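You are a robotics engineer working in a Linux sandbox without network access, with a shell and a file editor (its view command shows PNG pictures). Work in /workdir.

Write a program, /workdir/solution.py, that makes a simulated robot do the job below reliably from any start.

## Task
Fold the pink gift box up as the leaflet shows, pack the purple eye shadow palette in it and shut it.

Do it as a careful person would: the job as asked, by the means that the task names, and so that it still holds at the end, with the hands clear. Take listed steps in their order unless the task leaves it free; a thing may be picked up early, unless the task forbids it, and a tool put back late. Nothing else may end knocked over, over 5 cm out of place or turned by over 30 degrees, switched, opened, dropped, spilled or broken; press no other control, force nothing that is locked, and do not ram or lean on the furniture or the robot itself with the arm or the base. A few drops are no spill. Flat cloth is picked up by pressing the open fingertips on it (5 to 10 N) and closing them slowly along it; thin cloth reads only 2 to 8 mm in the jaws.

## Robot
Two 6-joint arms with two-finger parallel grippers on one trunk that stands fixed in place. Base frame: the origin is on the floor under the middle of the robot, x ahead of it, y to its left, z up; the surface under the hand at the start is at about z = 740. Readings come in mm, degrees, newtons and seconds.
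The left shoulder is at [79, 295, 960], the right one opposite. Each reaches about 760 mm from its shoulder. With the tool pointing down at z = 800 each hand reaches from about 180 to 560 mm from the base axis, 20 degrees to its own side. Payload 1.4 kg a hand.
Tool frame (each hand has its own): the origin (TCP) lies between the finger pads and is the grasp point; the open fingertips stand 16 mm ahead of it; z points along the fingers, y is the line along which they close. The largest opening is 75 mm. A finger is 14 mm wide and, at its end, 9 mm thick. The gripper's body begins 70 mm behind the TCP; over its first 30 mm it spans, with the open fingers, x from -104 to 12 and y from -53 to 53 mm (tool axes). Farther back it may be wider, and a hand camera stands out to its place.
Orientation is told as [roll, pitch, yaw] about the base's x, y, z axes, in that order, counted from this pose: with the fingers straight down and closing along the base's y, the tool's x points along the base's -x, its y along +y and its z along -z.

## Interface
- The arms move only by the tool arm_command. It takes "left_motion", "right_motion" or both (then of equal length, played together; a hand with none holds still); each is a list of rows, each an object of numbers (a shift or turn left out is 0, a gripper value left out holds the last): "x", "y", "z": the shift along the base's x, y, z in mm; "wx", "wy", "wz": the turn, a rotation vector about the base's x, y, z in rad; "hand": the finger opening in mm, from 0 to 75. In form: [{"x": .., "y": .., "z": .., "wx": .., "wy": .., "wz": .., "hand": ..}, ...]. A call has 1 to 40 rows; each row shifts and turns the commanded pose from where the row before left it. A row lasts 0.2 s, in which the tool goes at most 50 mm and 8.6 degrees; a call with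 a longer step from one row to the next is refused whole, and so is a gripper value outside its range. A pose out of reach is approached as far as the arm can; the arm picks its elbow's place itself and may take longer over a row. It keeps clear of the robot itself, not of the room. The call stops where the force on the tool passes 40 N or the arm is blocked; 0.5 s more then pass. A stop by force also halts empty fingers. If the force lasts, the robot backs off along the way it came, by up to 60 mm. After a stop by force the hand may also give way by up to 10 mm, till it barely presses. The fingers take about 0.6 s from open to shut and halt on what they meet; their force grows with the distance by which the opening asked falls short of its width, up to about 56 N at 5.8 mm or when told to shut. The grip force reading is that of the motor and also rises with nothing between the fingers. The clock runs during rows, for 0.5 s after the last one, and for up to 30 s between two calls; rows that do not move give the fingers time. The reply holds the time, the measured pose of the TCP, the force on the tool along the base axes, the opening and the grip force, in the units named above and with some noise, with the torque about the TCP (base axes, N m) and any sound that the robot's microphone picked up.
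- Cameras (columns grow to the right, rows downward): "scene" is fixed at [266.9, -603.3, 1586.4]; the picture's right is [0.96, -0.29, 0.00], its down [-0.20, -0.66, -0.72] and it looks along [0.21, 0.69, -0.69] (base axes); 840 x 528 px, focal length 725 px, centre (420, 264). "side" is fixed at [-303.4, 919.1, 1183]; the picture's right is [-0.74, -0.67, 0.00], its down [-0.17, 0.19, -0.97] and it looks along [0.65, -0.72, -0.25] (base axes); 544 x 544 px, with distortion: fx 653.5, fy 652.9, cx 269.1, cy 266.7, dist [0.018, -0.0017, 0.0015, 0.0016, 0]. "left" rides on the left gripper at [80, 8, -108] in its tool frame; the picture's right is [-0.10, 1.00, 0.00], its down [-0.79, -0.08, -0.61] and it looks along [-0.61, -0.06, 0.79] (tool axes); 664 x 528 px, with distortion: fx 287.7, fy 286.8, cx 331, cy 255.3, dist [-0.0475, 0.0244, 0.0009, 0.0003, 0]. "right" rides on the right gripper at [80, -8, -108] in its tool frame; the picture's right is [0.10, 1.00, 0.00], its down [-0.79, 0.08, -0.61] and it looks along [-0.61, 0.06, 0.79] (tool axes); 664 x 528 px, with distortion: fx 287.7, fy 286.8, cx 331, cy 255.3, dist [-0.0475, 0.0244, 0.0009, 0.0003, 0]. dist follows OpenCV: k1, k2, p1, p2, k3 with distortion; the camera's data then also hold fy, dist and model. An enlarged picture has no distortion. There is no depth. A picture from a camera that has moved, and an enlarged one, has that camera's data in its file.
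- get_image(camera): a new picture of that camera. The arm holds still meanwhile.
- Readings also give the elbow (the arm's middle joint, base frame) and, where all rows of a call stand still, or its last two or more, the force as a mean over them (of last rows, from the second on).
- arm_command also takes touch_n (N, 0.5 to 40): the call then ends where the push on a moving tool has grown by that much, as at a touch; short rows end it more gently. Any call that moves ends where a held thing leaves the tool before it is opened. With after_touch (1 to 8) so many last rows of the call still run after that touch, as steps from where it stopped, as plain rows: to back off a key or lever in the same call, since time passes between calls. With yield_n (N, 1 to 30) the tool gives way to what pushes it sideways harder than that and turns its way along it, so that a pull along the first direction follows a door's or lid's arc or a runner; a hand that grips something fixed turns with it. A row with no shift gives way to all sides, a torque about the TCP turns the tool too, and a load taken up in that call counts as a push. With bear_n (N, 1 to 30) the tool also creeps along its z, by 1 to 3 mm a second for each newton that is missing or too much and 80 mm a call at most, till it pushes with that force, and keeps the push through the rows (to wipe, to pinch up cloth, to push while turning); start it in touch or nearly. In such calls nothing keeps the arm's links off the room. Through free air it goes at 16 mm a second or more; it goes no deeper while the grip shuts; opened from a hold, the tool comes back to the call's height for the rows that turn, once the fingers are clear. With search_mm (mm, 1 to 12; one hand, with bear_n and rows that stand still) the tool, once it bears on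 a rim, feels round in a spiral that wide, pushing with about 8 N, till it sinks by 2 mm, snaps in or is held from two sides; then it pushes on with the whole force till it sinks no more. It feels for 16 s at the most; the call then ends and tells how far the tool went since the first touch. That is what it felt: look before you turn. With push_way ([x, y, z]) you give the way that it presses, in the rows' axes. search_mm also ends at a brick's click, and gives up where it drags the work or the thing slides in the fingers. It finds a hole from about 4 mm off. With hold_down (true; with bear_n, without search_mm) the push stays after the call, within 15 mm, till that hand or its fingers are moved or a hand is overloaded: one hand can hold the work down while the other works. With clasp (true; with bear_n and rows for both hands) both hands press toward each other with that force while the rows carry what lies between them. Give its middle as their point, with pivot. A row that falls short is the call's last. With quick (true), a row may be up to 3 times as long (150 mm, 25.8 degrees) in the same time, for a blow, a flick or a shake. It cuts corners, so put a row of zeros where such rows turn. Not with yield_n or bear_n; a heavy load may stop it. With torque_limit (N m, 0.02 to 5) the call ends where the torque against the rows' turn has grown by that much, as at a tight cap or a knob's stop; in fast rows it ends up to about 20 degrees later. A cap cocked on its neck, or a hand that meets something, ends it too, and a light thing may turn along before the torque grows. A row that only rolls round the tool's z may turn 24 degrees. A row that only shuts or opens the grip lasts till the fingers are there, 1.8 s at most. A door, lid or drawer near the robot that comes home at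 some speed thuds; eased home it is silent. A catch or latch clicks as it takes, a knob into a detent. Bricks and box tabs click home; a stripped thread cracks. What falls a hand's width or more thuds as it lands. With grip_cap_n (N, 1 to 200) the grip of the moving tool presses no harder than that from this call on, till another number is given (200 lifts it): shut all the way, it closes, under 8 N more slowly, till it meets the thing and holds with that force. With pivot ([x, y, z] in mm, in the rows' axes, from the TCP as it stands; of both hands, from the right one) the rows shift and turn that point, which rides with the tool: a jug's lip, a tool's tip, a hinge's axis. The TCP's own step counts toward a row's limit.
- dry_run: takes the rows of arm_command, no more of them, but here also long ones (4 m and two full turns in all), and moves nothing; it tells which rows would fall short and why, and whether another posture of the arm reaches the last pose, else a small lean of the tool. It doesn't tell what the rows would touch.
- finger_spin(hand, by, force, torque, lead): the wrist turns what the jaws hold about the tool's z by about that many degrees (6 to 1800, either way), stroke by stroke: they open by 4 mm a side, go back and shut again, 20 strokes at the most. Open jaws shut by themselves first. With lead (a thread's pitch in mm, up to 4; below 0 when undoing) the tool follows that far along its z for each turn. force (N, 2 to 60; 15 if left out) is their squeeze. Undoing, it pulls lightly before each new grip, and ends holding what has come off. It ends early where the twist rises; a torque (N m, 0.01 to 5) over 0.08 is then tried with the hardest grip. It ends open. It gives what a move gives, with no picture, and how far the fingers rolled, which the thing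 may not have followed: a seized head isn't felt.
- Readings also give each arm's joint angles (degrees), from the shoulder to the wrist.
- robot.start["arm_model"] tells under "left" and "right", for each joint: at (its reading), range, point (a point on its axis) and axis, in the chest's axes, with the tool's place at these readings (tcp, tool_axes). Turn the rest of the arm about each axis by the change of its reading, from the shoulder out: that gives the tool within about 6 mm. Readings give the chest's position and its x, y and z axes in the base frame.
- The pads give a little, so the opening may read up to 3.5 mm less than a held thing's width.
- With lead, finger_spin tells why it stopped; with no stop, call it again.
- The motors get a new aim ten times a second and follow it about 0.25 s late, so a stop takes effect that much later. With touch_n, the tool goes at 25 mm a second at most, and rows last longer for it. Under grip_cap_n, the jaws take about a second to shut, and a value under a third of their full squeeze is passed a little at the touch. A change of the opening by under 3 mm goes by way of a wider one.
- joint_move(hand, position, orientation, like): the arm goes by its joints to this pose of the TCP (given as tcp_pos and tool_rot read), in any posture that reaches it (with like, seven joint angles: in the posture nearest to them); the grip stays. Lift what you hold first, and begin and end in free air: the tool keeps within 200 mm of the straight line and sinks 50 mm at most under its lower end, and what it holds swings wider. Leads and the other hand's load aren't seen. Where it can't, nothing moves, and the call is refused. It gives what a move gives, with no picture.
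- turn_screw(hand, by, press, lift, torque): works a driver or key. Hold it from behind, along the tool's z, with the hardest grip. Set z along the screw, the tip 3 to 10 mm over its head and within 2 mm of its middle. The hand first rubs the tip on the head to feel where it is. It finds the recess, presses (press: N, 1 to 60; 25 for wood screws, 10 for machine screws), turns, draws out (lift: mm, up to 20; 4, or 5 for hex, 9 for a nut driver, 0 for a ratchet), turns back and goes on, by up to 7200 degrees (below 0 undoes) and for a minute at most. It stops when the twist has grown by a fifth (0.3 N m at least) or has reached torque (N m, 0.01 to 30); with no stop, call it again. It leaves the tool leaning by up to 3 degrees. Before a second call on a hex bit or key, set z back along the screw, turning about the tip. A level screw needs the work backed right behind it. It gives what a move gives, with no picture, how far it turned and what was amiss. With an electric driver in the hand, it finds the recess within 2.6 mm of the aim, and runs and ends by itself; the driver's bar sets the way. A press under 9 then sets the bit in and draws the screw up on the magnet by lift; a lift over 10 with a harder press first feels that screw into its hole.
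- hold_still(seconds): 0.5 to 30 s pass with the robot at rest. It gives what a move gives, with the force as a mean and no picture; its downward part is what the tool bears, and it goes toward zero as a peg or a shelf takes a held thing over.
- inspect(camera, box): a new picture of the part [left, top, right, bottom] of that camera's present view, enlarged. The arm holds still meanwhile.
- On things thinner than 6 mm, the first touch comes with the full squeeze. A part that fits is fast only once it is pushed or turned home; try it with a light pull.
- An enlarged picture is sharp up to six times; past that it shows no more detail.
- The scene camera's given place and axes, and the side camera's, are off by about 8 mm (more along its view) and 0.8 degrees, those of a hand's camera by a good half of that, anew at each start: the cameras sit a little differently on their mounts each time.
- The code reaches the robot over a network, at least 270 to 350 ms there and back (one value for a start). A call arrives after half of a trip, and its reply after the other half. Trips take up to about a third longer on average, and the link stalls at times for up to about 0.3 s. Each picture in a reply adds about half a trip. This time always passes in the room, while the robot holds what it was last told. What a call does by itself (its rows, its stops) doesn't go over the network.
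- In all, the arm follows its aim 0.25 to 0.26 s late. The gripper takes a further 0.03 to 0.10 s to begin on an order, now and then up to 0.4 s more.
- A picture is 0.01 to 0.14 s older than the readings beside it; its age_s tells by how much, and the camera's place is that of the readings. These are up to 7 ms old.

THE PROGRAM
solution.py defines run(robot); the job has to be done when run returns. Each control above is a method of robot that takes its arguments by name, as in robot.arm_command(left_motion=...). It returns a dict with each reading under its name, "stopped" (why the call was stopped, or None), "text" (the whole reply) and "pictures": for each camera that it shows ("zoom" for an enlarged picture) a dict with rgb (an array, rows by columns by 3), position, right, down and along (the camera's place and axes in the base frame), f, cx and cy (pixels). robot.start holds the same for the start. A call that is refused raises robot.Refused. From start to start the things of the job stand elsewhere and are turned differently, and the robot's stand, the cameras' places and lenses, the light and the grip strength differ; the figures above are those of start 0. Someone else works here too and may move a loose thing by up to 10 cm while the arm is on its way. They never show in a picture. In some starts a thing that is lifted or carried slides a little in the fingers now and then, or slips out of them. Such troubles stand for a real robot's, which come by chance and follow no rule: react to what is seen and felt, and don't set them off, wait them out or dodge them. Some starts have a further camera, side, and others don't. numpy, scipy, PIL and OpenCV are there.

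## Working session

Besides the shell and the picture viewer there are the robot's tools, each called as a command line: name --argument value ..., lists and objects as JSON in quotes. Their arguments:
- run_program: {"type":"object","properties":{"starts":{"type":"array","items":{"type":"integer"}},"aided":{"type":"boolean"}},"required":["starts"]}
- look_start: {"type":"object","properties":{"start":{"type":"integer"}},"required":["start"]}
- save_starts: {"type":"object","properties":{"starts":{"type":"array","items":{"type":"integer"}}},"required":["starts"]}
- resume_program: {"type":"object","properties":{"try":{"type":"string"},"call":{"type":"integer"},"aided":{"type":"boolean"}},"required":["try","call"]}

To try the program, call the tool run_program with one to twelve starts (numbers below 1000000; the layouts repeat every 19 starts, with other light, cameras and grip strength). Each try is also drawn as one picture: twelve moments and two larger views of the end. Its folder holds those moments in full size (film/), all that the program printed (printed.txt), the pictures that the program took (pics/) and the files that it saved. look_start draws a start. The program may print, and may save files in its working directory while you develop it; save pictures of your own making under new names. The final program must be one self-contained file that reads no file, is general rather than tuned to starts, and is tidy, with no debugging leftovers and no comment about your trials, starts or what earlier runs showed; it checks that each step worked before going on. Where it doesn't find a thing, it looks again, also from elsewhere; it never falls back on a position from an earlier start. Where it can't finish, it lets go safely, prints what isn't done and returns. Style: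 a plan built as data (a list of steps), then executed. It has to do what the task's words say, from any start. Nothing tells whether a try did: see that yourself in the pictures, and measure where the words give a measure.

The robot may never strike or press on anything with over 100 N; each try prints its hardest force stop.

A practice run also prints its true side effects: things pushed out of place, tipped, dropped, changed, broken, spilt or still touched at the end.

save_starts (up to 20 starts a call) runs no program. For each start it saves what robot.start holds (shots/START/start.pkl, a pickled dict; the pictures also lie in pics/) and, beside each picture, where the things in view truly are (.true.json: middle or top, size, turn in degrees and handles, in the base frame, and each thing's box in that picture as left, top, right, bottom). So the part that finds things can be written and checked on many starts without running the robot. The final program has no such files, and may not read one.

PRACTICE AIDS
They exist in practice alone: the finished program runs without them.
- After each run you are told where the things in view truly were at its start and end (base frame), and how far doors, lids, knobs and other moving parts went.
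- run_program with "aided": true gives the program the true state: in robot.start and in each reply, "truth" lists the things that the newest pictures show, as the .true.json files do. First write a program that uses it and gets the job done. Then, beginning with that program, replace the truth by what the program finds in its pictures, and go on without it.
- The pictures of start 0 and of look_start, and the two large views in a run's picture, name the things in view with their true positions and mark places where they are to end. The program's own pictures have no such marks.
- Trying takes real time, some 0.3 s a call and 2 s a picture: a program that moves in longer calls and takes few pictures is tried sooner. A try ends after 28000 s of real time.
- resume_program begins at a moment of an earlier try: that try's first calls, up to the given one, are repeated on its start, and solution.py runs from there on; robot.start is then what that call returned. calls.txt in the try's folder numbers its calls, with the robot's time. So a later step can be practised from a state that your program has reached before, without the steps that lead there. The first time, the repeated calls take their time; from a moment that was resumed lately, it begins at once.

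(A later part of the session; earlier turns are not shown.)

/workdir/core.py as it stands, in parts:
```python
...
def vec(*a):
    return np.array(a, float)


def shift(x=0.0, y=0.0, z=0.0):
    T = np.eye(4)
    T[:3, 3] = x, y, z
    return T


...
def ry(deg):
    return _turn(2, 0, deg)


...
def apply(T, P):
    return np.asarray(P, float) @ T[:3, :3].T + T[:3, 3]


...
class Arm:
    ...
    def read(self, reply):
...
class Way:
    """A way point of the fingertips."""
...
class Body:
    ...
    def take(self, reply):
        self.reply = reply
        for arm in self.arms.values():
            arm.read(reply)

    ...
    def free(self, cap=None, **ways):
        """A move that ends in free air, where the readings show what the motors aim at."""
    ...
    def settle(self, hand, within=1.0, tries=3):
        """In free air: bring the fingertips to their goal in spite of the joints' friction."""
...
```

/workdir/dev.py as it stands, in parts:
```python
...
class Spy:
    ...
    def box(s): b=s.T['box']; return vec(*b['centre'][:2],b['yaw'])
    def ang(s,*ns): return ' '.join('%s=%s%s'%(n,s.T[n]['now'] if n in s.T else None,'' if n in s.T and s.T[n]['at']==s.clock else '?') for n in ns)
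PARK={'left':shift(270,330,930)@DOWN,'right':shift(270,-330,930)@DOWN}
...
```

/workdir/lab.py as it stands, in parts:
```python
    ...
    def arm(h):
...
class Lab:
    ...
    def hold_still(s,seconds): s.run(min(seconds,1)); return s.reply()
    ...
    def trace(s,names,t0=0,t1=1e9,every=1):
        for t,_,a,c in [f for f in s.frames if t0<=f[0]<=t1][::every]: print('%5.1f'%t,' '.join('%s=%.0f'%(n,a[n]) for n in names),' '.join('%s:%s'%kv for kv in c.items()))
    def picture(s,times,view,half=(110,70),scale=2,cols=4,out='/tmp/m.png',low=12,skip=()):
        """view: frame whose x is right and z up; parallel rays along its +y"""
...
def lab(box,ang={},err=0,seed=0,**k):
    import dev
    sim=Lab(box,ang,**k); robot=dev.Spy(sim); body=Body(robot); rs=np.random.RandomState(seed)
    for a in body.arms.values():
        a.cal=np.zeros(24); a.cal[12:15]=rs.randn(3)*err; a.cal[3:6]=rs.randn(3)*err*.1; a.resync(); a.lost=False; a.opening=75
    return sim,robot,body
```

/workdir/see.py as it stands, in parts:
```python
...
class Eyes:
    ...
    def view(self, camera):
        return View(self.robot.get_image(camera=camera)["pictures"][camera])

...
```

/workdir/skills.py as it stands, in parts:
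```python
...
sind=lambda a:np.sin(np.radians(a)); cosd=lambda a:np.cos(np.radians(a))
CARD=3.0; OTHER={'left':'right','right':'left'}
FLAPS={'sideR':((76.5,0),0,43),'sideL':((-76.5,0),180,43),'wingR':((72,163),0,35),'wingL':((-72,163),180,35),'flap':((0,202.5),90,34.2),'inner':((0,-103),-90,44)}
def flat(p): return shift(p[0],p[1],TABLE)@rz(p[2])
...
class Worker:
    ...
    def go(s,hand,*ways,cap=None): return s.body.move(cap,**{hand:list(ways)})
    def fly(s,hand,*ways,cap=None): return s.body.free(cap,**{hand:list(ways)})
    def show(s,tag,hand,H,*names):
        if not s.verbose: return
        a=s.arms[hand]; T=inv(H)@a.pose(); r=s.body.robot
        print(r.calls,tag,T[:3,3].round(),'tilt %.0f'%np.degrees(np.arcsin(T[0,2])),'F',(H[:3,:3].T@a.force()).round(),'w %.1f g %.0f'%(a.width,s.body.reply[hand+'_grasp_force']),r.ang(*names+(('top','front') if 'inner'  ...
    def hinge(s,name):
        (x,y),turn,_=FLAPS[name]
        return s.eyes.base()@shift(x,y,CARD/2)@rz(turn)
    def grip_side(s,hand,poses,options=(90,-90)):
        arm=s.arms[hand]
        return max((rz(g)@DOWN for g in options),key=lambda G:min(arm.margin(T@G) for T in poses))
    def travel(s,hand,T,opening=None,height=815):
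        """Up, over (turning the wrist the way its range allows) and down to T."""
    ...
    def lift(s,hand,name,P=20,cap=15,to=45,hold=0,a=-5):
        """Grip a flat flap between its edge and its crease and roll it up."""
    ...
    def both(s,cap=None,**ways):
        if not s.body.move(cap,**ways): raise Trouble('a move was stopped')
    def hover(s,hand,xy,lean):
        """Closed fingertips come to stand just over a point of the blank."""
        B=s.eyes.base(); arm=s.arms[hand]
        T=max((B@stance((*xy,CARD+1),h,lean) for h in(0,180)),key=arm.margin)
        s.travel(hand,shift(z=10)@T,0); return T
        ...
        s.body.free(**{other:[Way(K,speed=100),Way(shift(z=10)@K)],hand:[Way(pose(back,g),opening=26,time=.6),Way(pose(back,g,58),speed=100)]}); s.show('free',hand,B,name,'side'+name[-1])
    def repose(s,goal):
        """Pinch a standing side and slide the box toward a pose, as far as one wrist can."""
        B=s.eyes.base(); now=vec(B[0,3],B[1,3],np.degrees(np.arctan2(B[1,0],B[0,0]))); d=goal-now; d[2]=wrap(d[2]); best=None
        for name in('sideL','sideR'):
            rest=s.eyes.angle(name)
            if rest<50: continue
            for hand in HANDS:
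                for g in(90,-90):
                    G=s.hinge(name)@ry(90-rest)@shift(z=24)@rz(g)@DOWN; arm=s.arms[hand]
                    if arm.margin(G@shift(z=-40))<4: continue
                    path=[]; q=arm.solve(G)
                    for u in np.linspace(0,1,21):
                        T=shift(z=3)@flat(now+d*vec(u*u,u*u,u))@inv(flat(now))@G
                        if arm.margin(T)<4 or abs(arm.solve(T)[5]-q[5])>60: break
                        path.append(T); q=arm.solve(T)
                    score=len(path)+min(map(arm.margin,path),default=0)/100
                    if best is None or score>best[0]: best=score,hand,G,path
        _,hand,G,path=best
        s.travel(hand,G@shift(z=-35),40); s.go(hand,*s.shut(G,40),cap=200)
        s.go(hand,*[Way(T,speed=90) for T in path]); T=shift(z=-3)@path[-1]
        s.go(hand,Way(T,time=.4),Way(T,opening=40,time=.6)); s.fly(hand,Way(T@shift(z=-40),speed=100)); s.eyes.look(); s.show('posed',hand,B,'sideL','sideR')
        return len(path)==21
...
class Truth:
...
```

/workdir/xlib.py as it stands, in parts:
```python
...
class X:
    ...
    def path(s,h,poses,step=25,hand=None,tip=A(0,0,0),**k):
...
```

```bash
cd /workdir
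python3 - <<'E'
s=open('/workdir/skills.py').read()
a=s.index("    def repose")
new='''    def shovel(s,hand,to=88,hold=0,t=50,r=39):
        """Closed fingertips go under the front wall and push it up."""
        H=s.hinge('front'); arm=s.arms[hand]; other=OTHER[hand]; R=H[:3,:3]
        G=s.grip_side(hand,[H@shift(x,0,z)@ry(t) for x,z in((90,10),(0,40))])
        tip=lambda x,z,**k:Way(H@shift(x,0,z)@ry(t)@shift(8)@G,**k)
        def arc(a,M,**k):
            n,e=vec(-sind(a),0,cosd(a)),vec(cosd(a),0,sind(a)); p=r*e-1.5*n
            f=M/r*(n-e*np.interp(a,(30,70),(0,.35)))
            return tip(p[0],p[2],push=R@f,**k),f
        M=lambda a:11.7*min(a,.425*a+7.5)
        K=s.hover(other,(0,-15),(0,15))
        s.travel(hand,tip(95,16).T,0); s.body.settle(hand,1.5)
        s.both(**{other:[Way(K,speed=40),Way(K,(0,0,-22))],hand:[tip(65,12.5)]})
        A=np.linspace(20,to,9); W=[tip(48,12.5,push=R@vec(-2,0,2),time=.6)]+[arc(a,M(a),time=.6)[0] for a in A]
        s.both(**{hand:W,other:[Way(K,vec(0,0,-22)-R@vec(x,0,0)*.45,time=.6) for x in[-2]+[arc(a,M(a))[1][0] for a in A]]}); s.show('up',hand,H,'inner','fearL','fearR')
        if hold: s.body.take(s.body.robot.hold_still(seconds=hold))
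        rest=.575*(to-13); A=np.linspace(to,rest,5)[1:]
        s.both(**{hand:[arc(a,11.7*(a-rest),time=.6)[0] for a in A],other:[Way(K,(0,0,-22),time=2.4)]})
        s.body.free(**{hand:[Way(arm.goal@shift(z=-45),speed=100)],other:[Way(K,speed=100),Way(K@shift(z=-70),speed=100)]}); s.show('free',hand,H,'inner','fearL','fearR')
    def swallow(s,hand,keys):
        H=s.hinge('front'); arm=s.arms[hand]; other=OTHER[hand]; R=H[:3,:3]
        G=s.grip_side(hand,[H@ry(t)@shift(0,0,h) for t,h in((45,95),(0,15))])
        def way(a,h,b,w,fz,fx=0,my=0,**k):
            F=H@ry(90-a); T=F@shift(1.5+b-max(w,9.6)/2,0,h)@G
            return Way(T,F[:3,:3]@vec(-fx,0,-fz),opening=w,at=apply(F,[1.5+b-max(w,9.6),0,h]),moment=-H[:3,1]*my,**k)
        K=s.hover(other,(0,82),(0,25))
        s.travel(hand,way(*keys[0]).T,keys[0][3])
        s.both(cap=200,**{other:[Way(K,speed=40),Way(K,(0,0,-20))]})
        for k in keys[1:]:
            s.go(hand,way(*k,time=1)); s.show('key',hand,H,'inner','fearL','fearR')
        s.body.free(**{hand:[way(90,20,8,26,0,time=1),way(90,70,8,26,0)],other:[Way(K,speed=100),Way(K@shift(z=-70),speed=100)]}); s.show('free',hand,H,'inner','fearL','fearR')
'''
s=s[:a]+new+s[a:]
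s=s.replace("'inner':((0,-103),-90,44)}","'inner':((0,-103),-90,44),'front':((0,-56.6),-90,48)}")
open('/workdir/skills.py','w').write(s)
E
cat > /tmp/t3.py <<'E'
import sys; sys.path.insert(0,'/workdir')
from lab import *; from dev import *; from skills import *
ST={'sideR':78,'sideL':82,'fearL':76,'fearR':76,'bearL':76,'bearR':76,'top':15,'inner':28}
sim,robot,body=lab((360,100,-25),ST,err=1); w=Worker(body,Truth(robot)); H=w.hinge('front')
w.shovel('right'); t1=robot.clock
t=[f[0] for f in sim.frames if any('rB' in k or 'rA' in k for k in f[3])]
sim.trace(['front','top','inner'],t[0]-.5,t[-1]+.5,3)
sim.picture(np.linspace(t[0]-.5,t[-1]+.5,8),H,half=(100,60),scale=2,low=8,skip=('motor','cam','wrist','fore','side'))
E
python3 /tmp/t3.py
```

```text
5 up [ 5. -3. 38.] tilt -51 F [-14.   0.  -5.] w 0.0 g 0 inner=28.0 fearL=89.1 fearR=89.1 top=15.0 front=88.0 [361. 101. -25.]
7 free [68.  1. 49.] tilt -50 F [2. 0. 1.] w 0.0 g 0 inner=28.0 fearL=77.8 fearR=76.0 top=15.0 front=42.8 [361. 101. -25.]
 10.2 front=0 top=15 inner=28 front-table:4.7 back-table:7.5 base-lA0:18.4
 10.8 front=5 top=18 inner=30 front-table:3.1 back-table:7.7 base-lA0:17.9 inner-rA0:5.4
 11.4 front=7 top=17 inner=28 front-table:7.5 back-table:4.9 rB0-table:5.9 base-lA0:25.3 inner-rA0:7.1
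 12.0 front=24 top=16 inner=28 back-table:4.9 base-lA0:22.7 rA0-top:5.5
 12.6 front=33 top=14 inner=28 back-table:12.3 base-lA0:25.4 rA0-top:7.8
 13.2 front=49 top=15 inner=28 back-table:10.9 base-lA0:19.9 front-rA0:6.7 rA0-top:5.6
 13.8 front=59 top=16 inner=28 back-table:5.1 base-lA0:19.4 front-rA0:6.6 rA0-top:6.7
 14.4 front=67 top=16 inner=28 back-table:11.8 base-lA0:20.3 fearL-front:0.5 front-rA0:8.2 rA0-top:6.8
 15.0 front=74 top=16 inner=28 back-table:16.4 base-lA0:31.5 fearR-front:0.5 fearL-front:0.6 front-rA0:9.9 rA0-top:6.3
 15.6 front=81 top=16 inner=28 back-table:13.1 base-lA0:22.3 fearR-front:0.6 fearL-front:0.7 front-rA0:11.4 rA0-top:5.8
 16.2 front=88 top=15 inner=28 back-table:17.0 base-lA0:31.4 fearL-front:0.7 front-rA0:13.6 fearR-top:0.5 rA0-top:5.6
 17.0 front=84 top=16 inner=28 back-table:5.4 base-lA0:19.9 fearR-front:0.6 fearL-front:0.7 front-rA0:11.0 rA0-top:5.4
 17.6 front=73 top=16 inner=28 back-table:11.2 base-lA0:21.0 fearL-front:0.6 front-rA0:8.2 rA0-top:5.5
 18.2 front=61 top=15 inner=28 back-table:9.9 base-lA0:20.8 front-rA0:5.2 rA0-top:4.6
 18.8 front=48 top=15 inner=28 back-table:8.4 base-lA0:20.6 front-rA0:4.9 rA0-top:2.4
 19.6 front=43 top=15 inner=28 back-table:6.9 base-lA0:18.0
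```

View /tmp/m.png

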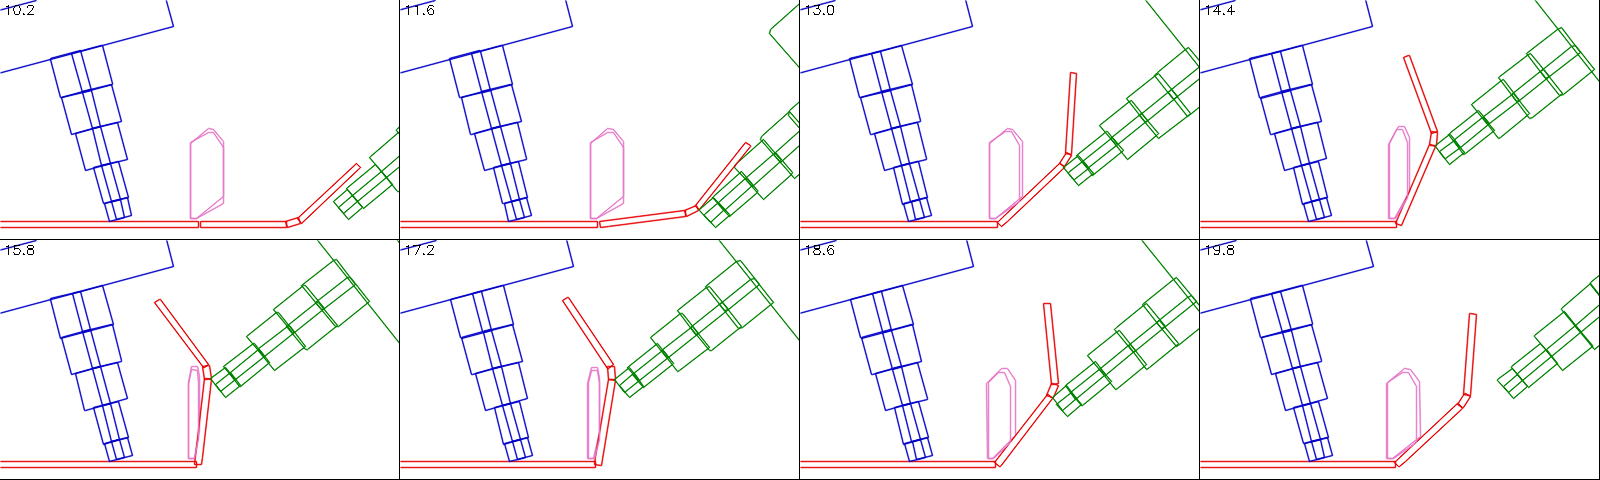

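```bash
cd /workdir && cat > /tmp/t3.py <<'E'
import sys; sys.path.insert(0,'/workdir')
from lab import *; from dev import *; from skills import *
ST={'sideR':78,'sideL':82,'fearL':76,'fearR':76,'bearL':76,'bearR':76,'top':15,'inner':28,'front':44}
sim,robot,body=lab((360,100,-25),ST,err=1); w=Worker(body,Truth(robot)); H=w.hinge('front')
# a,h,b,w,fz,fx,my
K=[(42,92,6,33,0),(46,76,6,33,2,1),(58,60,6,33,7,2),(70,48,6,33,11),(76,36,4,30,13),(84,26,1,22,13,0,200),(90,18,0,0,14,0,500),(90,14,0,0,20,0,500)]
w.swallow('right',K); t1=robot.clock
t=[f[0] for f in sim.frames if any('rB' in k or 'rA' in k for k in f[3])]
sim.trace(['front','top','inner'],t[0]-.5,t[-1]+.5,3)
sim.picture(np.linspace(t[0]-.5,t[-1]+.5,12),H,half=(80,60),scale=2,low=8,skip=('motor','cam','wrist','fore','side'))
E
python3 /tmp/t3.py
```

```text
4 key [40.  2. 66.] tilt -45 F [-1. -0. -1.] w 33.0 g 0 inner=28.0 fearL=77.8 fearR=76.0 top=15.0 front=43.6 [360. 100. -25.]
5 key [20.  4. 53.] tilt -32 F [-2. -0. -2.] w 33.0 g 0 inner=28.8 fearL=78.4 fearR=76.0 top=16.3 front=45.9 [360. 100. -25.]
6 key [20. -2. 25.] tilt -17 F [ 0.  0. -1.] w 33.0 g 0 inner=28.0 fearL=77.5 fearR=77.7 top=15.0 front=43.1 [360. 100. -25.]
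7 key [14. -7. 22.] tilt -11 F [-1.  1. -7.] w 30.3 g 3 inner=28.0 fearL=79.0 fearR=85.2 top=16.2 front=49.1 [360. 100. -25.]
8 key [ 21. -11.  14.] tilt 0 F [-1.  1. -9.] w 22.2 g 2 inner=28.5 fearL=79.5 fearR=82.6 top=17.3 front=49.9 [360. 100. -25.]
9 key [  0. -10.  24.] tilt 1 F [  2.   1. -15.] w 3.0 g 56 inner=0.2 fearL=90.0 fearR=90.0 top=0.5 front=90.5 [361.  99. -24.]
10 key [ -0. -10.  23.] tilt 1 F [  1.   1. -23.] w 3.0 g 56 inner=0.2 fearL=90.0 fearR=90.1 top=0.4 front=90.5 [361.  99. -24.]
11 free [-4. -1. 70.] tilt -0 F [0. 0. 1.] w 26.0 g 0 inner=28.4 fearL=78.6 fearR=76.0 top=15.5 front=45.1 [378. 121. -25.]
 10.2 front=44 top=15 inner=28 back-table:7.6 lid-table:5.3 table-wingL:0.8 back-lA0:18.3
 10.8 front=47 top=18 inner=30 back-table:10.6 lid-table:7.2 table-wingR:0.7 table-wingL:1.1 inner-rB0:1.8 back-lA0:25.6
 11.6 front=43 top=15 inner=28 back-table:9.6 lid-table:6.8 table-wingR:0.5 table-wingL:1.2 rB0-top:3.3 inner-rB0:1.8 back-lA0:23.7
 12.2 front=44 top=15 inner=28 back-table:9.9 lid-table:6.7 table-wingR:0.6 table-wingL:1.0 back-lA0:23.5 fearR-rA1:1.3
 13.0 front=44 top=15 inner=28 back-table:11.6 lid-table:8.0 table-wingR:0.7 table-wingL:1.4 fearR-front:1.5 inner-rB1:1.0 back-lA0:28.5 fearR-rA1:4.0
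 13.6 front=49 top=16 inner=28 back-table:10.7 lid-table:7.6 table-wingL:1.0 fearR-front:3.5 inner-rB1:2.7 back-lA0:25.4 fearR-rA1:7.5
 14.4 front=47 top=16 inner=28 back-table:14.4 lid-table:6.5 table-wingL:0.8 fearR-front:1.6 inner-rB1:1.9 back-lA0:21.8 fearR-rA2:8.7
 15.0 front=50 top=17 inner=29 back-table:4.5 lid-table:14.4 table-wingR:1.8 table-wingL:2.1 front-rA0:1.7 inner-rB2:3.1 back-lA0:26.7 fearR-rA2:10.5
 15.8 front=87 top=0 inner=0 back-table:12.7 lid-table:13.9 table-wingR:2.1 table-wingL:1.6 fearR-front:0.7 fearL-front:0.7 front-rA0:29.2 front-rA1:10.2 front-rB0:5.9 front-rB1:11.7 rB1-top:9.5 inner-rA2:1.5 inner-rA3:6.8 inner-rA4:6.8 inner-rB1:6.7 inner-rB2:13.2 inner-rB3:7.4 inner-rB4:2.0 back-lA0:25.5
 16.4 front=90 top=0 inner=0 back-table:11.7 lid-table:3.4 table-wingL:0.6 fearL-front:0.7 front-rA0:32.1 front-rA1:11.9 front-rB1:7.9 fearR-top:1.0 rB1-top:28.8 inner-rA2:0.5 inner-rA3:5.2 inner-rA4:5.4 inner-rB1:5.1 inner-rB2:9.7 inner-rB3:4.6 back-lA0:18.4
 17.2 front=90 top=0 inner=0 back-table:14.2 lid-table:3.8 front-rA0:33.5 front-rA1:11.4 front-rB1:8.1 fearR-top:1.2 fearL-top:1.2 rB1-top:29.4 inner-rA3:5.0 inner-rA4:5.3 inner-rB1:5.2 inner-rB2:9.8 inner-rB3:3.9 back-lA0:19.2
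 17.8 front=91 top=0 inner=0 back-table:13.7 lid-table:14.3 table-wingR:1.7 table-wingL:1.4 front-rA0:32.4 front-rA1:12.2 front-rB1:8.0 fearR-top:1.2 fearL-top:1.2 rB1-top:29.1 inner-rA3:5.0 inner-rA4:5.5 inner-rB1:5.3 inner-rB2:9.8 inner-rB3:4.3 back-lA0:25.2
 18.6 front=48 top=19 inner=30 back-table:10.8 lid-table:4.9 table-wingR:0.7 fearR-front:4.2 fearL-front:1.6 inner-rB2:1.6 inner-rB3:0.7 back-lA0:16.6 fearR-rA2:16.8 fearL-rA0:4.6
 19.2 front=48 top=18 inner=30 back-table:6.8 lid-table:3.0 table-wingR:0.7 fearR-front:2.1 inner-rB2:2.0 inner-rB3:0.7 back-lA0:10.7 fearR-rA2:8.5 fearL-rA0:2.2
 19.8 front=50 top=16 inner=29 inner-rB2:0.9 fearR-rA2:1.1
```

View /tmp/m.png

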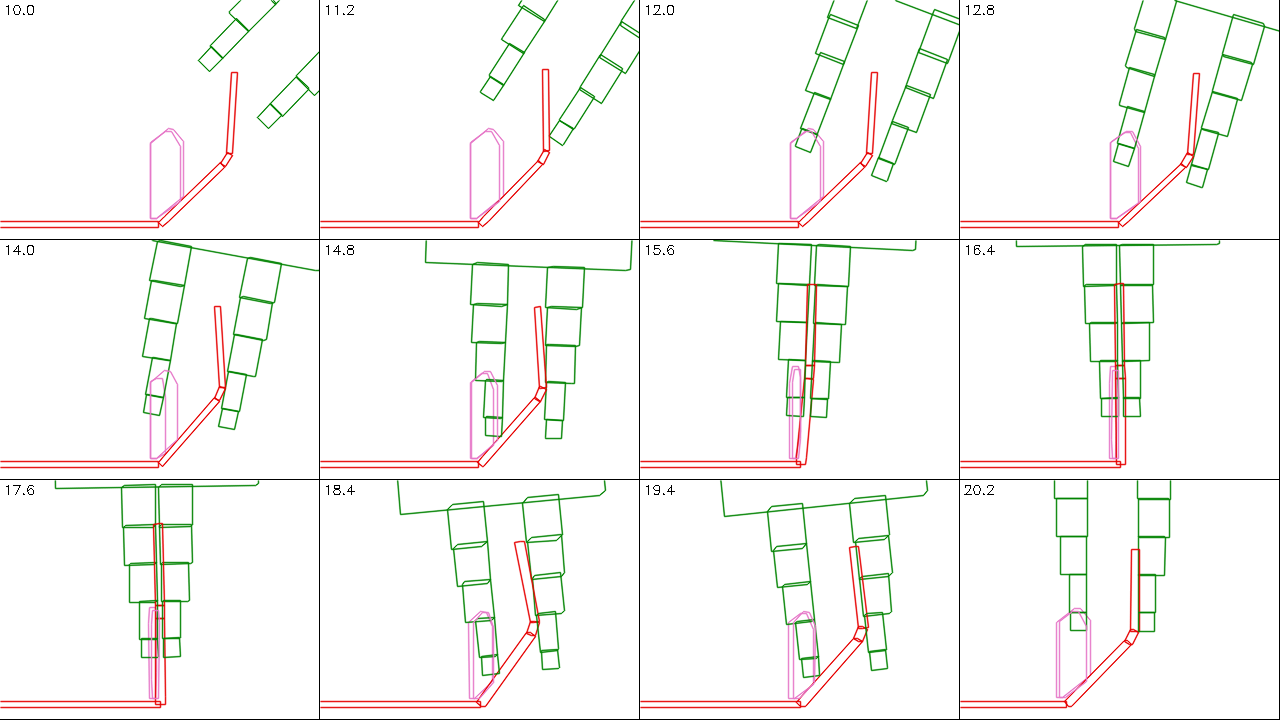

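```bash
cd /workdir && python3 - <<'E'
s=open('/workdir/skills.py').read()
a=s.index("    def swallow("); b=s.index("    def repose")
new='''    def roll(s,hand,rests,spot=29,slip=12,step=False):
        """One fingertip curls the inner wall over, the other comes to back the front wall, and they squeeze."""
        H=s.hinge('front'); arm=s.arms[hand]; other=OTHER[hand]; R=H[:3,:3]
        G=s.grip_side(hand,[H@shift(x,0,z)@ry(t) for x,z,t in((70,60,55),(0,15,0))])
        bent=lambda m,rest:max(rest+m,(m-7.5)/.425); moment=lambda a,rest:11.6*min(a-rest,.425*a+7.5)
        way=lambda a:vec(cosd(a),0,sind(a))
        def shape(a,m):
            top,inner=bent(m,rests[1]),bent(m,rests[2]); crest=43.1*way(a)+6.6*way(a+top); g=a+top+inner
            return crest+spot*way(g)-1.5*way(g+90),g
        W=[]
        for curl in(sum(rests[1:]),*np.arange(sum(rests[1:])+10,150,10)):
            m=next(m for m in np.arange(0,60,.25) if bent(m,rests[1])+bent(m,rests[2])>=curl)
            f=np.zeros(3); a=rests[0]; aim=np.interp(curl,(60,110),(slip,-slip))
            for _ in range(8):
                p,g=shape(a,m); f=way(g+90+aim)*11.6*m/(spot+2)/cosd(aim)
                a+=.6*(min(86,bent((p[0]*f[2]-p[2]*f[0])/11.6,rests[0]))-a)
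            turn=0
            if curl>105:
                a=max(a,last+2); p,g=shape(a,m); f=-way(a)*np.linalg.norm(f)*.9; turn=moment(a,rests[0])-(p[0]*f[2]-p[2]*f[0])
            last=a; t=min(55,90-a+np.interp(curl,(70,110,150),(35,15,8)))
            wide=-p@way(a+90)*-1+1.5
            w=np.interp(curl,(55,85,110),(0,1,1))*(wide+np.interp(curl,(95,125),(9,0)))/cosd(t-90+a)
            w=round(w) if w>3 else 0
            lead=np.interp(g-(90-t),(80,100),(8,0))
            T=H@shift(*p)@ry(t)@shift(lead+w/2)@G
            if s.verbose>1: print(np.round([curl,a,t,w,f[0],f[2],turn]))
            W.append(Way(T,R@f,opening=w,at=apply(H,p),moment=-H[:3,1]*turn,time=.6))
        K=s.hover(other,(0,2),(0,25)); P=vec(0,0,-22)
        s.travel(hand,shift(*R@vec(25,0,0))@W[0].T,0); s.body.settle(hand,1.5)
        s.both(cap=200,**{other:[Way(K,speed=40),Way(K,P)],hand:[Way(shift(*R@vec(6,0,0))@W[0].T)]})
        s.both(**{hand:W,other:[Way(K,P-w.push[:3]*vec(.4,.4,0),time=.6) for w in W]}); s.show('curl',hand,H,'inner','fearL','fearR')
        end=lambda a,h,w,p,M,**k:Way(H@ry(90-a)@shift(-3.3-w/4,0,h)@G,-R@way(a)*p,moment=-H[:3,1]*M,**k)
        s.both(**{hand:[end(min(88,last+6),18,10,14,450,opening=0,time=1)],other:[Way(K,time=.6),Way(K@shift(z=-80),speed=120)]}); s.show('shut',hand,H,'inner','fearL','fearR')
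        s.go(hand,end(90,14,0,20,540,time=1)); s.show('press',hand,H,'inner','fearL','fearR')
        s.go(hand,end(90,14,0,6,400,time=.6),end(90,14,0,0,0,opening=22,time=1)); s.show('open',hand,H,'inner','fearL','fearR')
        s.fly(hand,end(90,70,0,0,0)); s.show('free',hand,H,'inner','fearL','fearR')
'''
open('/workdir/skills.py','w').write(s[:a]+new+s[b:])
E
cat > /tmp/t3.py <<'E'
import sys; sys.path.insert(0,'/workdir')
from lab import *; from dev import *; from skills import *
ST={'sideR':78,'sideL':82,'fearL':76,'fearR':76,'bearL':76,'bearR':76,'top':0,'inner':15,'front':46}
sim,robot,body=lab((360,100,-25),ST,err=1); w=Worker(body,Truth(robot)); H=w.hinge('front'); w.verbose=2
w.roll('right',(46,0,15)); t1=robot.clock
t=[f[0] for f in sim.frames if any('rB' in k or 'rA' in k for k in f[3])]
sim.trace(['front','top','inner'],t[0]-.5,t[-1]+.5,4)
sim.picture(np.linspace(t[0]-.5,t[-1]+.5,12),H,half=(80,60),scale=2,low=8,skip=('motor','cam','wrist','fore','side'))
E
python3 /tmp/t3.py | cut -c1-200
```

```text
[15. 46. 55.  0. -0.  0.  0.]
[25. 57. 55.  0. -2. -0.  0.]
[35. 67. 55.  0. -4. -2.  0.]
[45. 72. 53.  0. -4. -3.  0.]
[55. 74. 51.  0. -4. -5.  0.]
[65. 75. 50. 16. -4. -7.  0.]
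[75. 77. 46. 33. -3. -8.  0.]
[85. 77. 41. 49. -3. -9.  0.]
[ 95.  76.  36.  48.  -2. -10.   0.]
[105.  74.  33.  43.  -2. -11.   0.]
[115.  76.  28.  38.  -3. -11.  -5.]
[125.  78.  24.  33.  -2. -12.  19.]
[135.  80.  20.  30.  -2. -12.  55.]
[145.  82.  17.  26.  -2. -13. 106.]
5 curl [ 17. -14.   5.] tilt -11 F [-1.  2. -8.] w 27.4 g 1 inner=16.9 fearL=79.4 fearR=93.3 top=10.2 front=49.0 [360. 100. -25.]
   NOTE 6 ['HIT lbody-rbody 4.3']
6 shut [ -0. -13.  10.] tilt -1 F [  2.   2. -10.] w 3.0 g 56 inner=0.2 fearL=89.4 fearR=105.4 top=-0.0 front=89.2 [361. 100. -24.]
7 press [ -0. -12.  10.] tilt 1 F [  3.   2. -18.] w 3.0 g 56 inner=0.1 fearL=90.1 fearR=106.2 top=0.0 front=90.6 [362. 100. -24.]
8 open [-1. -2. 13.] tilt 1 F [-0.  0.  0.] w 22.1 g 1 inner=19.8 fearL=81.2 fearR=92.4 top=13.8 front=56.1 [378. 111. -24.]
9 free [-3. -1. 70.] tilt 0 F [0. 0. 1.] w 22.0 g 0 inner=15.3 fearL=79.1 fearR=76.0 top=8.3 front=46.3 [388. 132. -25.]
 10.2 front=46 top=-0 inner=15 back-table:13.6 base-lA0:24.8
 11.0 front=58 top=7 inner=21 back-table:14.4 base-lA0:24.0 inner-rA0:2.5
 11.8 front=69 top=15 inner=27 back-table:6.9 base-lA0:23.1 fearL-front:0.6 inner-rA0:4.7
 12.6 front=73 top=25 inner=30 back-table:16.3 base-lA0:24.6 fearR-front:0.5 fearL-front:0.6 inner-rA0:6.4
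 13.4 front=81 top=24 inner=26 back-table:17.3 base-lA0:25.0 fearR-front:0.6 fearL-front:0.7 inner-rA0:4.6 inner-rB0:8.4
 14.2 front=87 top=21 inner=20 back-table:18.4 base-lA0:26.1 fearR-front:0.5 fearL-front:0.7 inner-rB0:19.6
 15.0 front=85 top=19 inner=17 back-table:18.0 base-lA0:25.9 fearR-front:0.6 fearL-front:0.7 inner-rB0:21.4
 15.8 front=46 top=8 inner=15 back-table:5.7 rB0-table:7.9 base-lA0:23.2
 16.6 front=46 top=8 inner=15 back-table:14.4 rB0-table:3.0 base-lA0:26.1 fearR-rA2:5.6
 17.4 front=46 top=8 inner=15 back-table:15.2 rB0-table:3.6 base-lA0:26.9 fearR-rA2:8.2
 18.4 front=49 top=10 inner=17 back-table:16.7 base-fearR:4.1 base-lA0:28.0 fearR-rA2:12.1
 19.4 front=83 top=-0 inner=0 back-table:14.4 base-lA0:17.4 fearL-front:0.9 front-rA0:17.7 front-rA1:13.5 front-rA2:4.8 front-rB0:2.3 front-rB1:11.2 front-rB2:13.6 rB2-top:4.2 inner-rA3:6.1 inner-rA4:
 20.2 front=89 top=-0 inner=0 back-table:5.3 base-fearR:8.2 base-lA0:7.3 fearL-front:0.5 front-rA0:20.7 front-rA1:15.2 front-rA2:3.2 front-rB1:12.4 front-rB2:15.4 rB2-top:4.2 inner-rA3:5.3 inner-rA4:1
 21.0 front=89 top=-0 inner=0 back-table:3.0 base-fearR:4.1 fearL-front:0.6 front-rA0:19.6 front-rA1:15.3 front-rA2:3.8 front-rB1:11.9 front-rB2:15.7 rB2-top:4.2 inner-rA3:5.3 inner-rA4:11.3 inner-rB2
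 22.0 front=89 top=-0 inner=0 back-table:1.9 base-fearR:3.6 fearL-front:1.2 front-rA0:14.1 front-rA1:11.4 front-rA2:5.4 front-rB0:1.7 front-rB1:8.2 front-rB2:9.6 rA2-top:1.1 rB2-top:4.7 inner-rA2:2.4 
 22.8 front=90 top=0 inner=0 back-table:9.6 base-fearR:10.6 fearL-front:1.4 front-rA0:13.4 front-rA1:10.7 front-rA2:4.8 front-rB0:0.6 front-rB1:7.1 front-rB2:4.3 fearL-top:1.7 rA2-top:3.8 rB2-top:17.3
 23.8 front=91 top=0 inner=0 back-table:4.0 base-fearR:5.0 fearL-front:2.5 front-rA0:15.5 front-rA1:11.6 front-rA2:3.9 front-rB1:7.8 front-rB2:4.9 fearL-top:2.2 rA2-top:2.2 rB2-top:17.1 inner-rA2:2.3 
 24.6 front=61 top=13 inner=18 back-table:1.2 front-rA0:4.0 inner-rB2:2.9 fearR-rA2:10.9 fearL-rA0:4.3
 25.4 front=57 top=14 inner=20 back-table:1.8 front-rA0:2.3 inner-rB3:0.8 inner-rB4:0.7 fearR-rA2:2.0
 26.4 front=49 top=10 inner=17 inner-rB4:0.5
```

View /tmp/m.png

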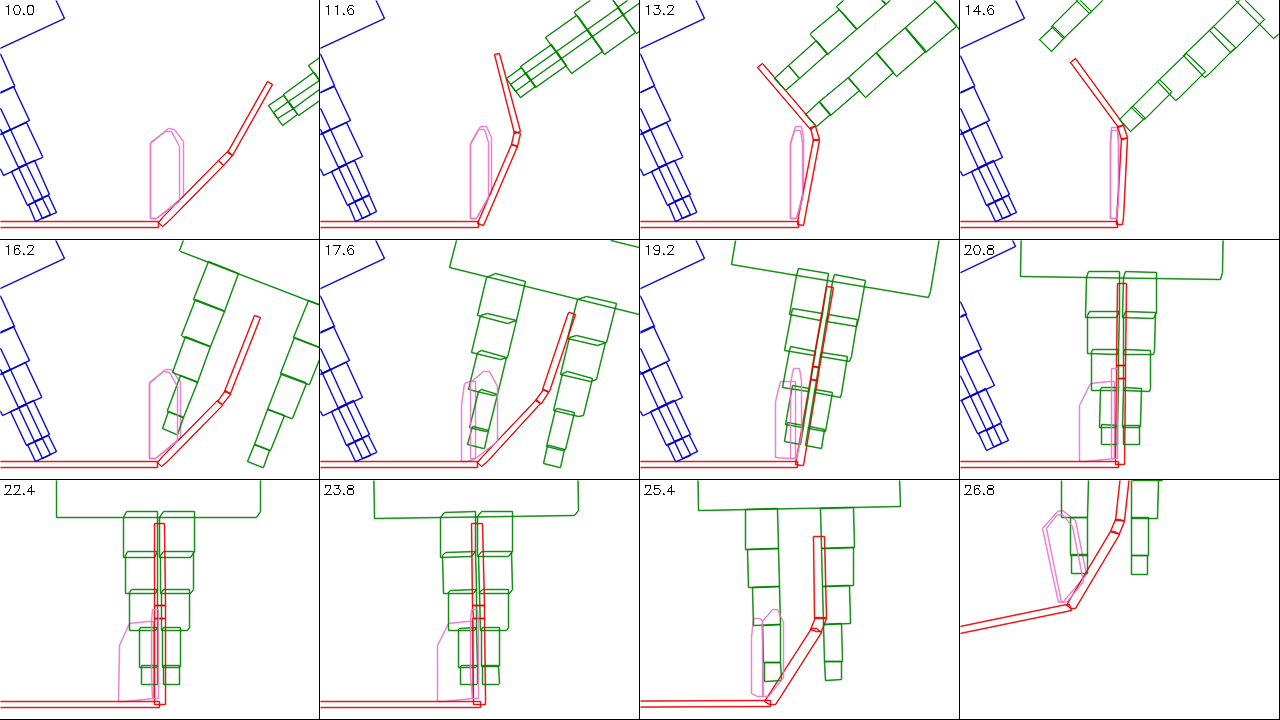

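```bash
cd /workdir && python3 - <<'E'
s=open('/workdir/skills.py').read()
a=s.index("            wide=-p@way"); b=s.index("            lead=np.interp")
s=s[:a]+"""            w=round(48 if curl<90 else min(48,(p@way(a+90)+1.5+np.interp(curl,(95,125),(9,0)))/cosd(t-90+a)))
"""+s[b:]
s=s.replace("t=min(55,90-a+np.interp(curl,(70,110,150),(35,15,8)))","t=min(50,90-a+np.interp(curl,(60,110,150),(25,15,8)))")
s=s.replace("s.travel(hand,shift(*R@vec(25,0,0))@W[0].T,0)","s.travel(hand,shift(*R@vec(25,0,0))@W[0].T,48)")
s=s.replace("other:[Way(K,P-w.push[:3]*vec(.4,.4,0),time=.6) for w in W]}); s.show('curl'","other:[Way(K,P-w.push[:3]*vec(.4,.4,0),time=.6) for w in W[:-2]]+[Way(K,time=.6),Way(K@shift(z=-80),speed=150)]}); s.show('curl'")
s=s.replace("""s.both(**{hand:[end(min(88,last+6),18,10,14,450,opening=0,time=1)],other:[Way(K,time=.6),Way(K@shift(z=-80),speed=120)]})""","""s.go(hand,end(min(88,last+6),18,0,14,450,opening=0,time=1))""")
open('/workdir/skills.py','w').write(s)
E
sed -i 's/w.verbose=2/w.verbose=1/' /tmp/t3.py; python3 /tmp/t3.py | cut -c1-170
```

```text
5 curl [-11.  -0.  30.] tilt -17 F [ -3.  -0. -17.] w 28.4 g 10 inner=60.5 fearL=89.0 fearR=89.0 top=66.1 front=85.2 [360. 100. -25.]
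   NOTE 6 ['click']
6 shut [-4.  0. 21.] tilt -2 F [  1.  -0. -16.] w 9.4 g 56 inner=90.1 fearL=89.6 fearR=89.6 top=90.0 front=89.9 [361. 101. -25.]
7 press [-4.  0. 21.] tilt -0 F [  1.  -0. -23.] w 9.4 g 56 inner=90.1 fearL=89.6 fearR=89.6 top=90.1 front=89.9 [361. 101. -25.]
8 open [ 1. -1.  9.] tilt 1 F [-0. -0.  1.] w 22.0 g 0 inner=89.9 fearL=89.6 fearR=89.6 top=89.9 front=89.9 [358.  94. -25.]
9 free [-4.  1. 71.] tilt -0 F [ 0. -0.  1.] w 22.0 g 0 inner=89.9 fearL=89.6 fearR=89.6 top=89.9 front=89.9 [358.  96. -25.]
  9.8 front=46 top=-0 inner=15 back-table:13.5 base-lA0:24.8
 10.6 front=55 top=5 inner=19 back-table:14.2 base-lA0:24.1 inner-rA0:1.7
 11.4 front=67 top=12 inner=25 back-table:6.9 base-lA0:23.4 fearL-front:0.6 inner-rA0:4.1
 12.2 front=71 top=23 inner=30 back-table:6.9 base-lA0:23.0 fearR-front:0.5 fearL-front:0.6 inner-rA0:5.9
 13.0 front=74 top=33 inner=33 back-table:16.6 base-lA0:25.0 fearR-front:0.5 fearL-front:0.6 inner-rA0:7.4
 13.8 front=80 top=39 inner=34 back-table:17.5 base-lA0:25.3 fearL-front:0.6 fearR-inner:1.4 inner-rA0:11.1
 14.6 front=81 top=47 inner=37 back-table:17.9 base-lA0:25.5 fearL-front:0.6 fearR-inner:2.6 inner-rA0:12.8
 15.4 front=81 top=52 inner=41 back-table:18.2 base-lA0:26.0 fearR-inner:3.9 fearL-inner:1.6 inner-rA0:14.2
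 16.2 front=85 top=56 inner=43 base-lA0:20.4 fearR-top:0.9 fearL-top:1.3 fearR-inner:3.1 inner-rA0:13.5
 17.0 front=86 top=63 inner=49 base-lA0:16.0 fearR-top:1.9 fearL-top:1.6 fearR-inner:2.8 fearL-inner:0.7 inner-rA0:13.6
 18.0 front=85 top=62 inner=62 back-table:10.0 base-lA0:13.7 fearR-front:2.7 fearL-front:2.3 front-rB0:14.6 fearR-inner:8.7 fearL-inner:7.1 inner-rA0:18.2
 18.8 front=85 top=65 inner=61 back-table:4.6 base-lA0:3.3 fearR-front:2.4 fearL-front:2.0 front-rB0:10.9 fearR-inner:4.9 fearL-inner:3.6 inner-rA0:16.4
 19.8 front=85 top=66 inner=61 back-table:2.8 fearR-front:2.4 fearL-front:1.9 front-rB0:10.1 fearR-inner:4.5 fearL-inner:3.2 inner-rA0:16.3
 20.6 front=90 top=90 inner=90 fearR-front:0.7 fearL-front:0.7 front-rB0:25.8 front-rB1:29.0 fearR-top:2.8 fearL-top:1.9 inner-rA0:25.2 inner-rA1:31.4
 21.6 front=90 top=90 inner=90 fearR-front:0.7 fearL-front:0.7 front-rB0:25.3 front-rB1:29.5 fearR-top:2.7 fearL-top:1.8 inner-rA0:25.6 inner-rA1:30.8
 22.6 front=90 top=90 inner=90 fearR-front:0.7 fearL-front:0.7 front-rB0:23.0 front-rB1:31.9 fearR-top:2.7 fearL-top:1.8 inner-rA0:24.3 inner-rA1:32.0
 23.4 front=90 top=90 inner=90 fearR-front:0.7 fearL-front:0.7 front-rB0:23.1 front-rB1:32.1 fearR-top:2.7 fearL-top:1.8 inner-rA0:24.6 inner-rA1:31.5
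 24.2 front=90 top=90 inner=90 base-rA0:1.7 fearR-front:0.7 fearL-front:0.7 fearR-top:2.4 fearL-top:1.6
```

View /tmp/m.png

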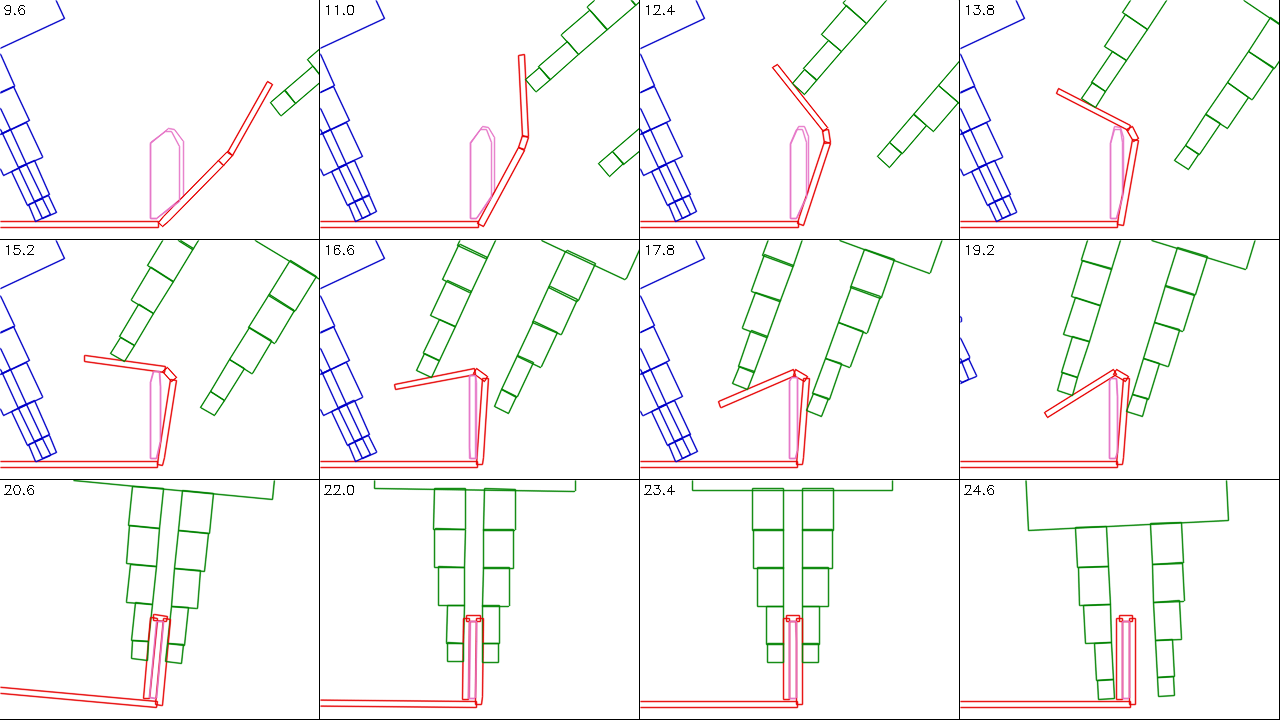

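```bash
cd /workdir && python3 - <<'E'
s=open('/workdir/skills.py').read()
a=s.index("    def shovel("); b=s.index("    def roll(")
t=s[a:b].replace("@ry(t)@shift(8)@G,**k)","@ry(t)@shift(-31)@G,**k)").replace("s.hover(other,(0,-15),(0,15))","s.hover(other,(0,2),(0,25))")
t=t.replace("s.travel(hand,tip(95,16).T,0)","s.travel(hand,tip(108,14).T,62)").replace("hand:[tip(65,12.5)]","hand:[tip(104,4.6,push=(0,0,-2))]")
t=t.replace("A=np.linspace(20,to,9); W=[tip(48,12.5,push=R@vec(-2,0,2),time=.6)]","A=np.linspace(20,to,9); W=[tip(80,4.6,push=R@vec(-1,0,-1),time=.6),tip(48,5,push=R@vec(-2,0,2),time=.6)]").replace("for x in[-2]+","for x in[-1,-2]+")
open('/workdir/skills.py','w').write(s[:a]+t+s[b:])
E
cat > /tmp/t3.py <<'E'
import sys; sys.path.insert(0,'/workdir')
from lab import *; from dev import *; from skills import *
ST={'sideR':73,'sideL':84,'fearL':76,'fearR':76,'bearL':76,'bearR':76,'top':0,'inner':12}
sim,robot,body=lab((377,101,-30),ST,err=1.5); w=Worker(body,Truth(robot)); H=w.hinge('front')
w.shovel('right'); t1=robot.clock
w.roll('right',[robot.T[n]['now'] for n in('front','top','inner')])
E
python3 /tmp/t3.py | cut -c1-170
cat > solution.py <<'E'
import sys; sys.path.insert(0,'/workdir')
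from dev import *
@session
def run(robot,body,eyes):
  tr=Truth(robot,eyes.off,-3.5); w=Worker(body,tr)
  park=lambda h:w.travel(h,PARK[h])
  eyes.view('scene'); print(robot.ang('inner','top'),robot.box())
  w.shovel('right',hold=10); eyes.view('scene'); eyes.view('right')
  w.roll('right',[max(0,robot.T[n]['now']) for n in('front','top','inner')])
  eyes.view('right'); park('right'); park('left'); eyes.view('scene'); print(robot.calls,robot.ang('front','top','inner','sideL','sideR'))
E
echo "026_start7 150" > resume.txt
```

```text
4 up [-4. -1. 39.] tilt -45 F [-10.   0.   1.] w 62.4 g 4 inner=12.0 fearL=80.1 fearR=76.0 top=-0.0 front=44.8 [377. 102. -30.]
6 free [46. -0. 76.] tilt -49 F [1. 0. 1.] w 62.0 g 0 inner=12.5 fearL=76.0 fearR=76.0 top=0.5 front=29.2 [378. 104. -30.]
14 curl [-10.   1.  35.] tilt -35 F [ -7.  -0. -17.] w 29.7 g 26 inner=65.9 fearL=88.0 fearR=88.0 top=55.0 front=62.1 [385. 116. -29.]
15 shut [-27.   3.  38.] tilt -25 F [ -2.   0. -17.] w 25.9 g 55 inner=76.4 fearL=88.4 fearR=88.2 top=45.6 front=66.2 [395. 130. -29.]
   NOTE 16 ['right lag 103']
16 press [-34.   3.  38.] tilt -7 F [  1.  -0. -26.] w 20.3 g 55 inner=88.8 fearL=89.2 fearR=89.0 top=43.2 front=81.2 [395. 130. -29.]
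   NOTE 17 ['right lag 115']
17 open [-16.   3.  47.] tilt -3 F [ -2.  -1. -11.] w 21.9 g 0 inner=62.1 fearL=84.5 fearR=84.4 top=49.9 front=58.3 [396. 130. -29.]
18 free [-4.  0. 71.] tilt -0 F [0. 0. 1.] w 22.0 g 0 inner=43.8 fearL=79.1 fearR=76.0 top=28.1 front=40.6 [401. 144. -30.]
```

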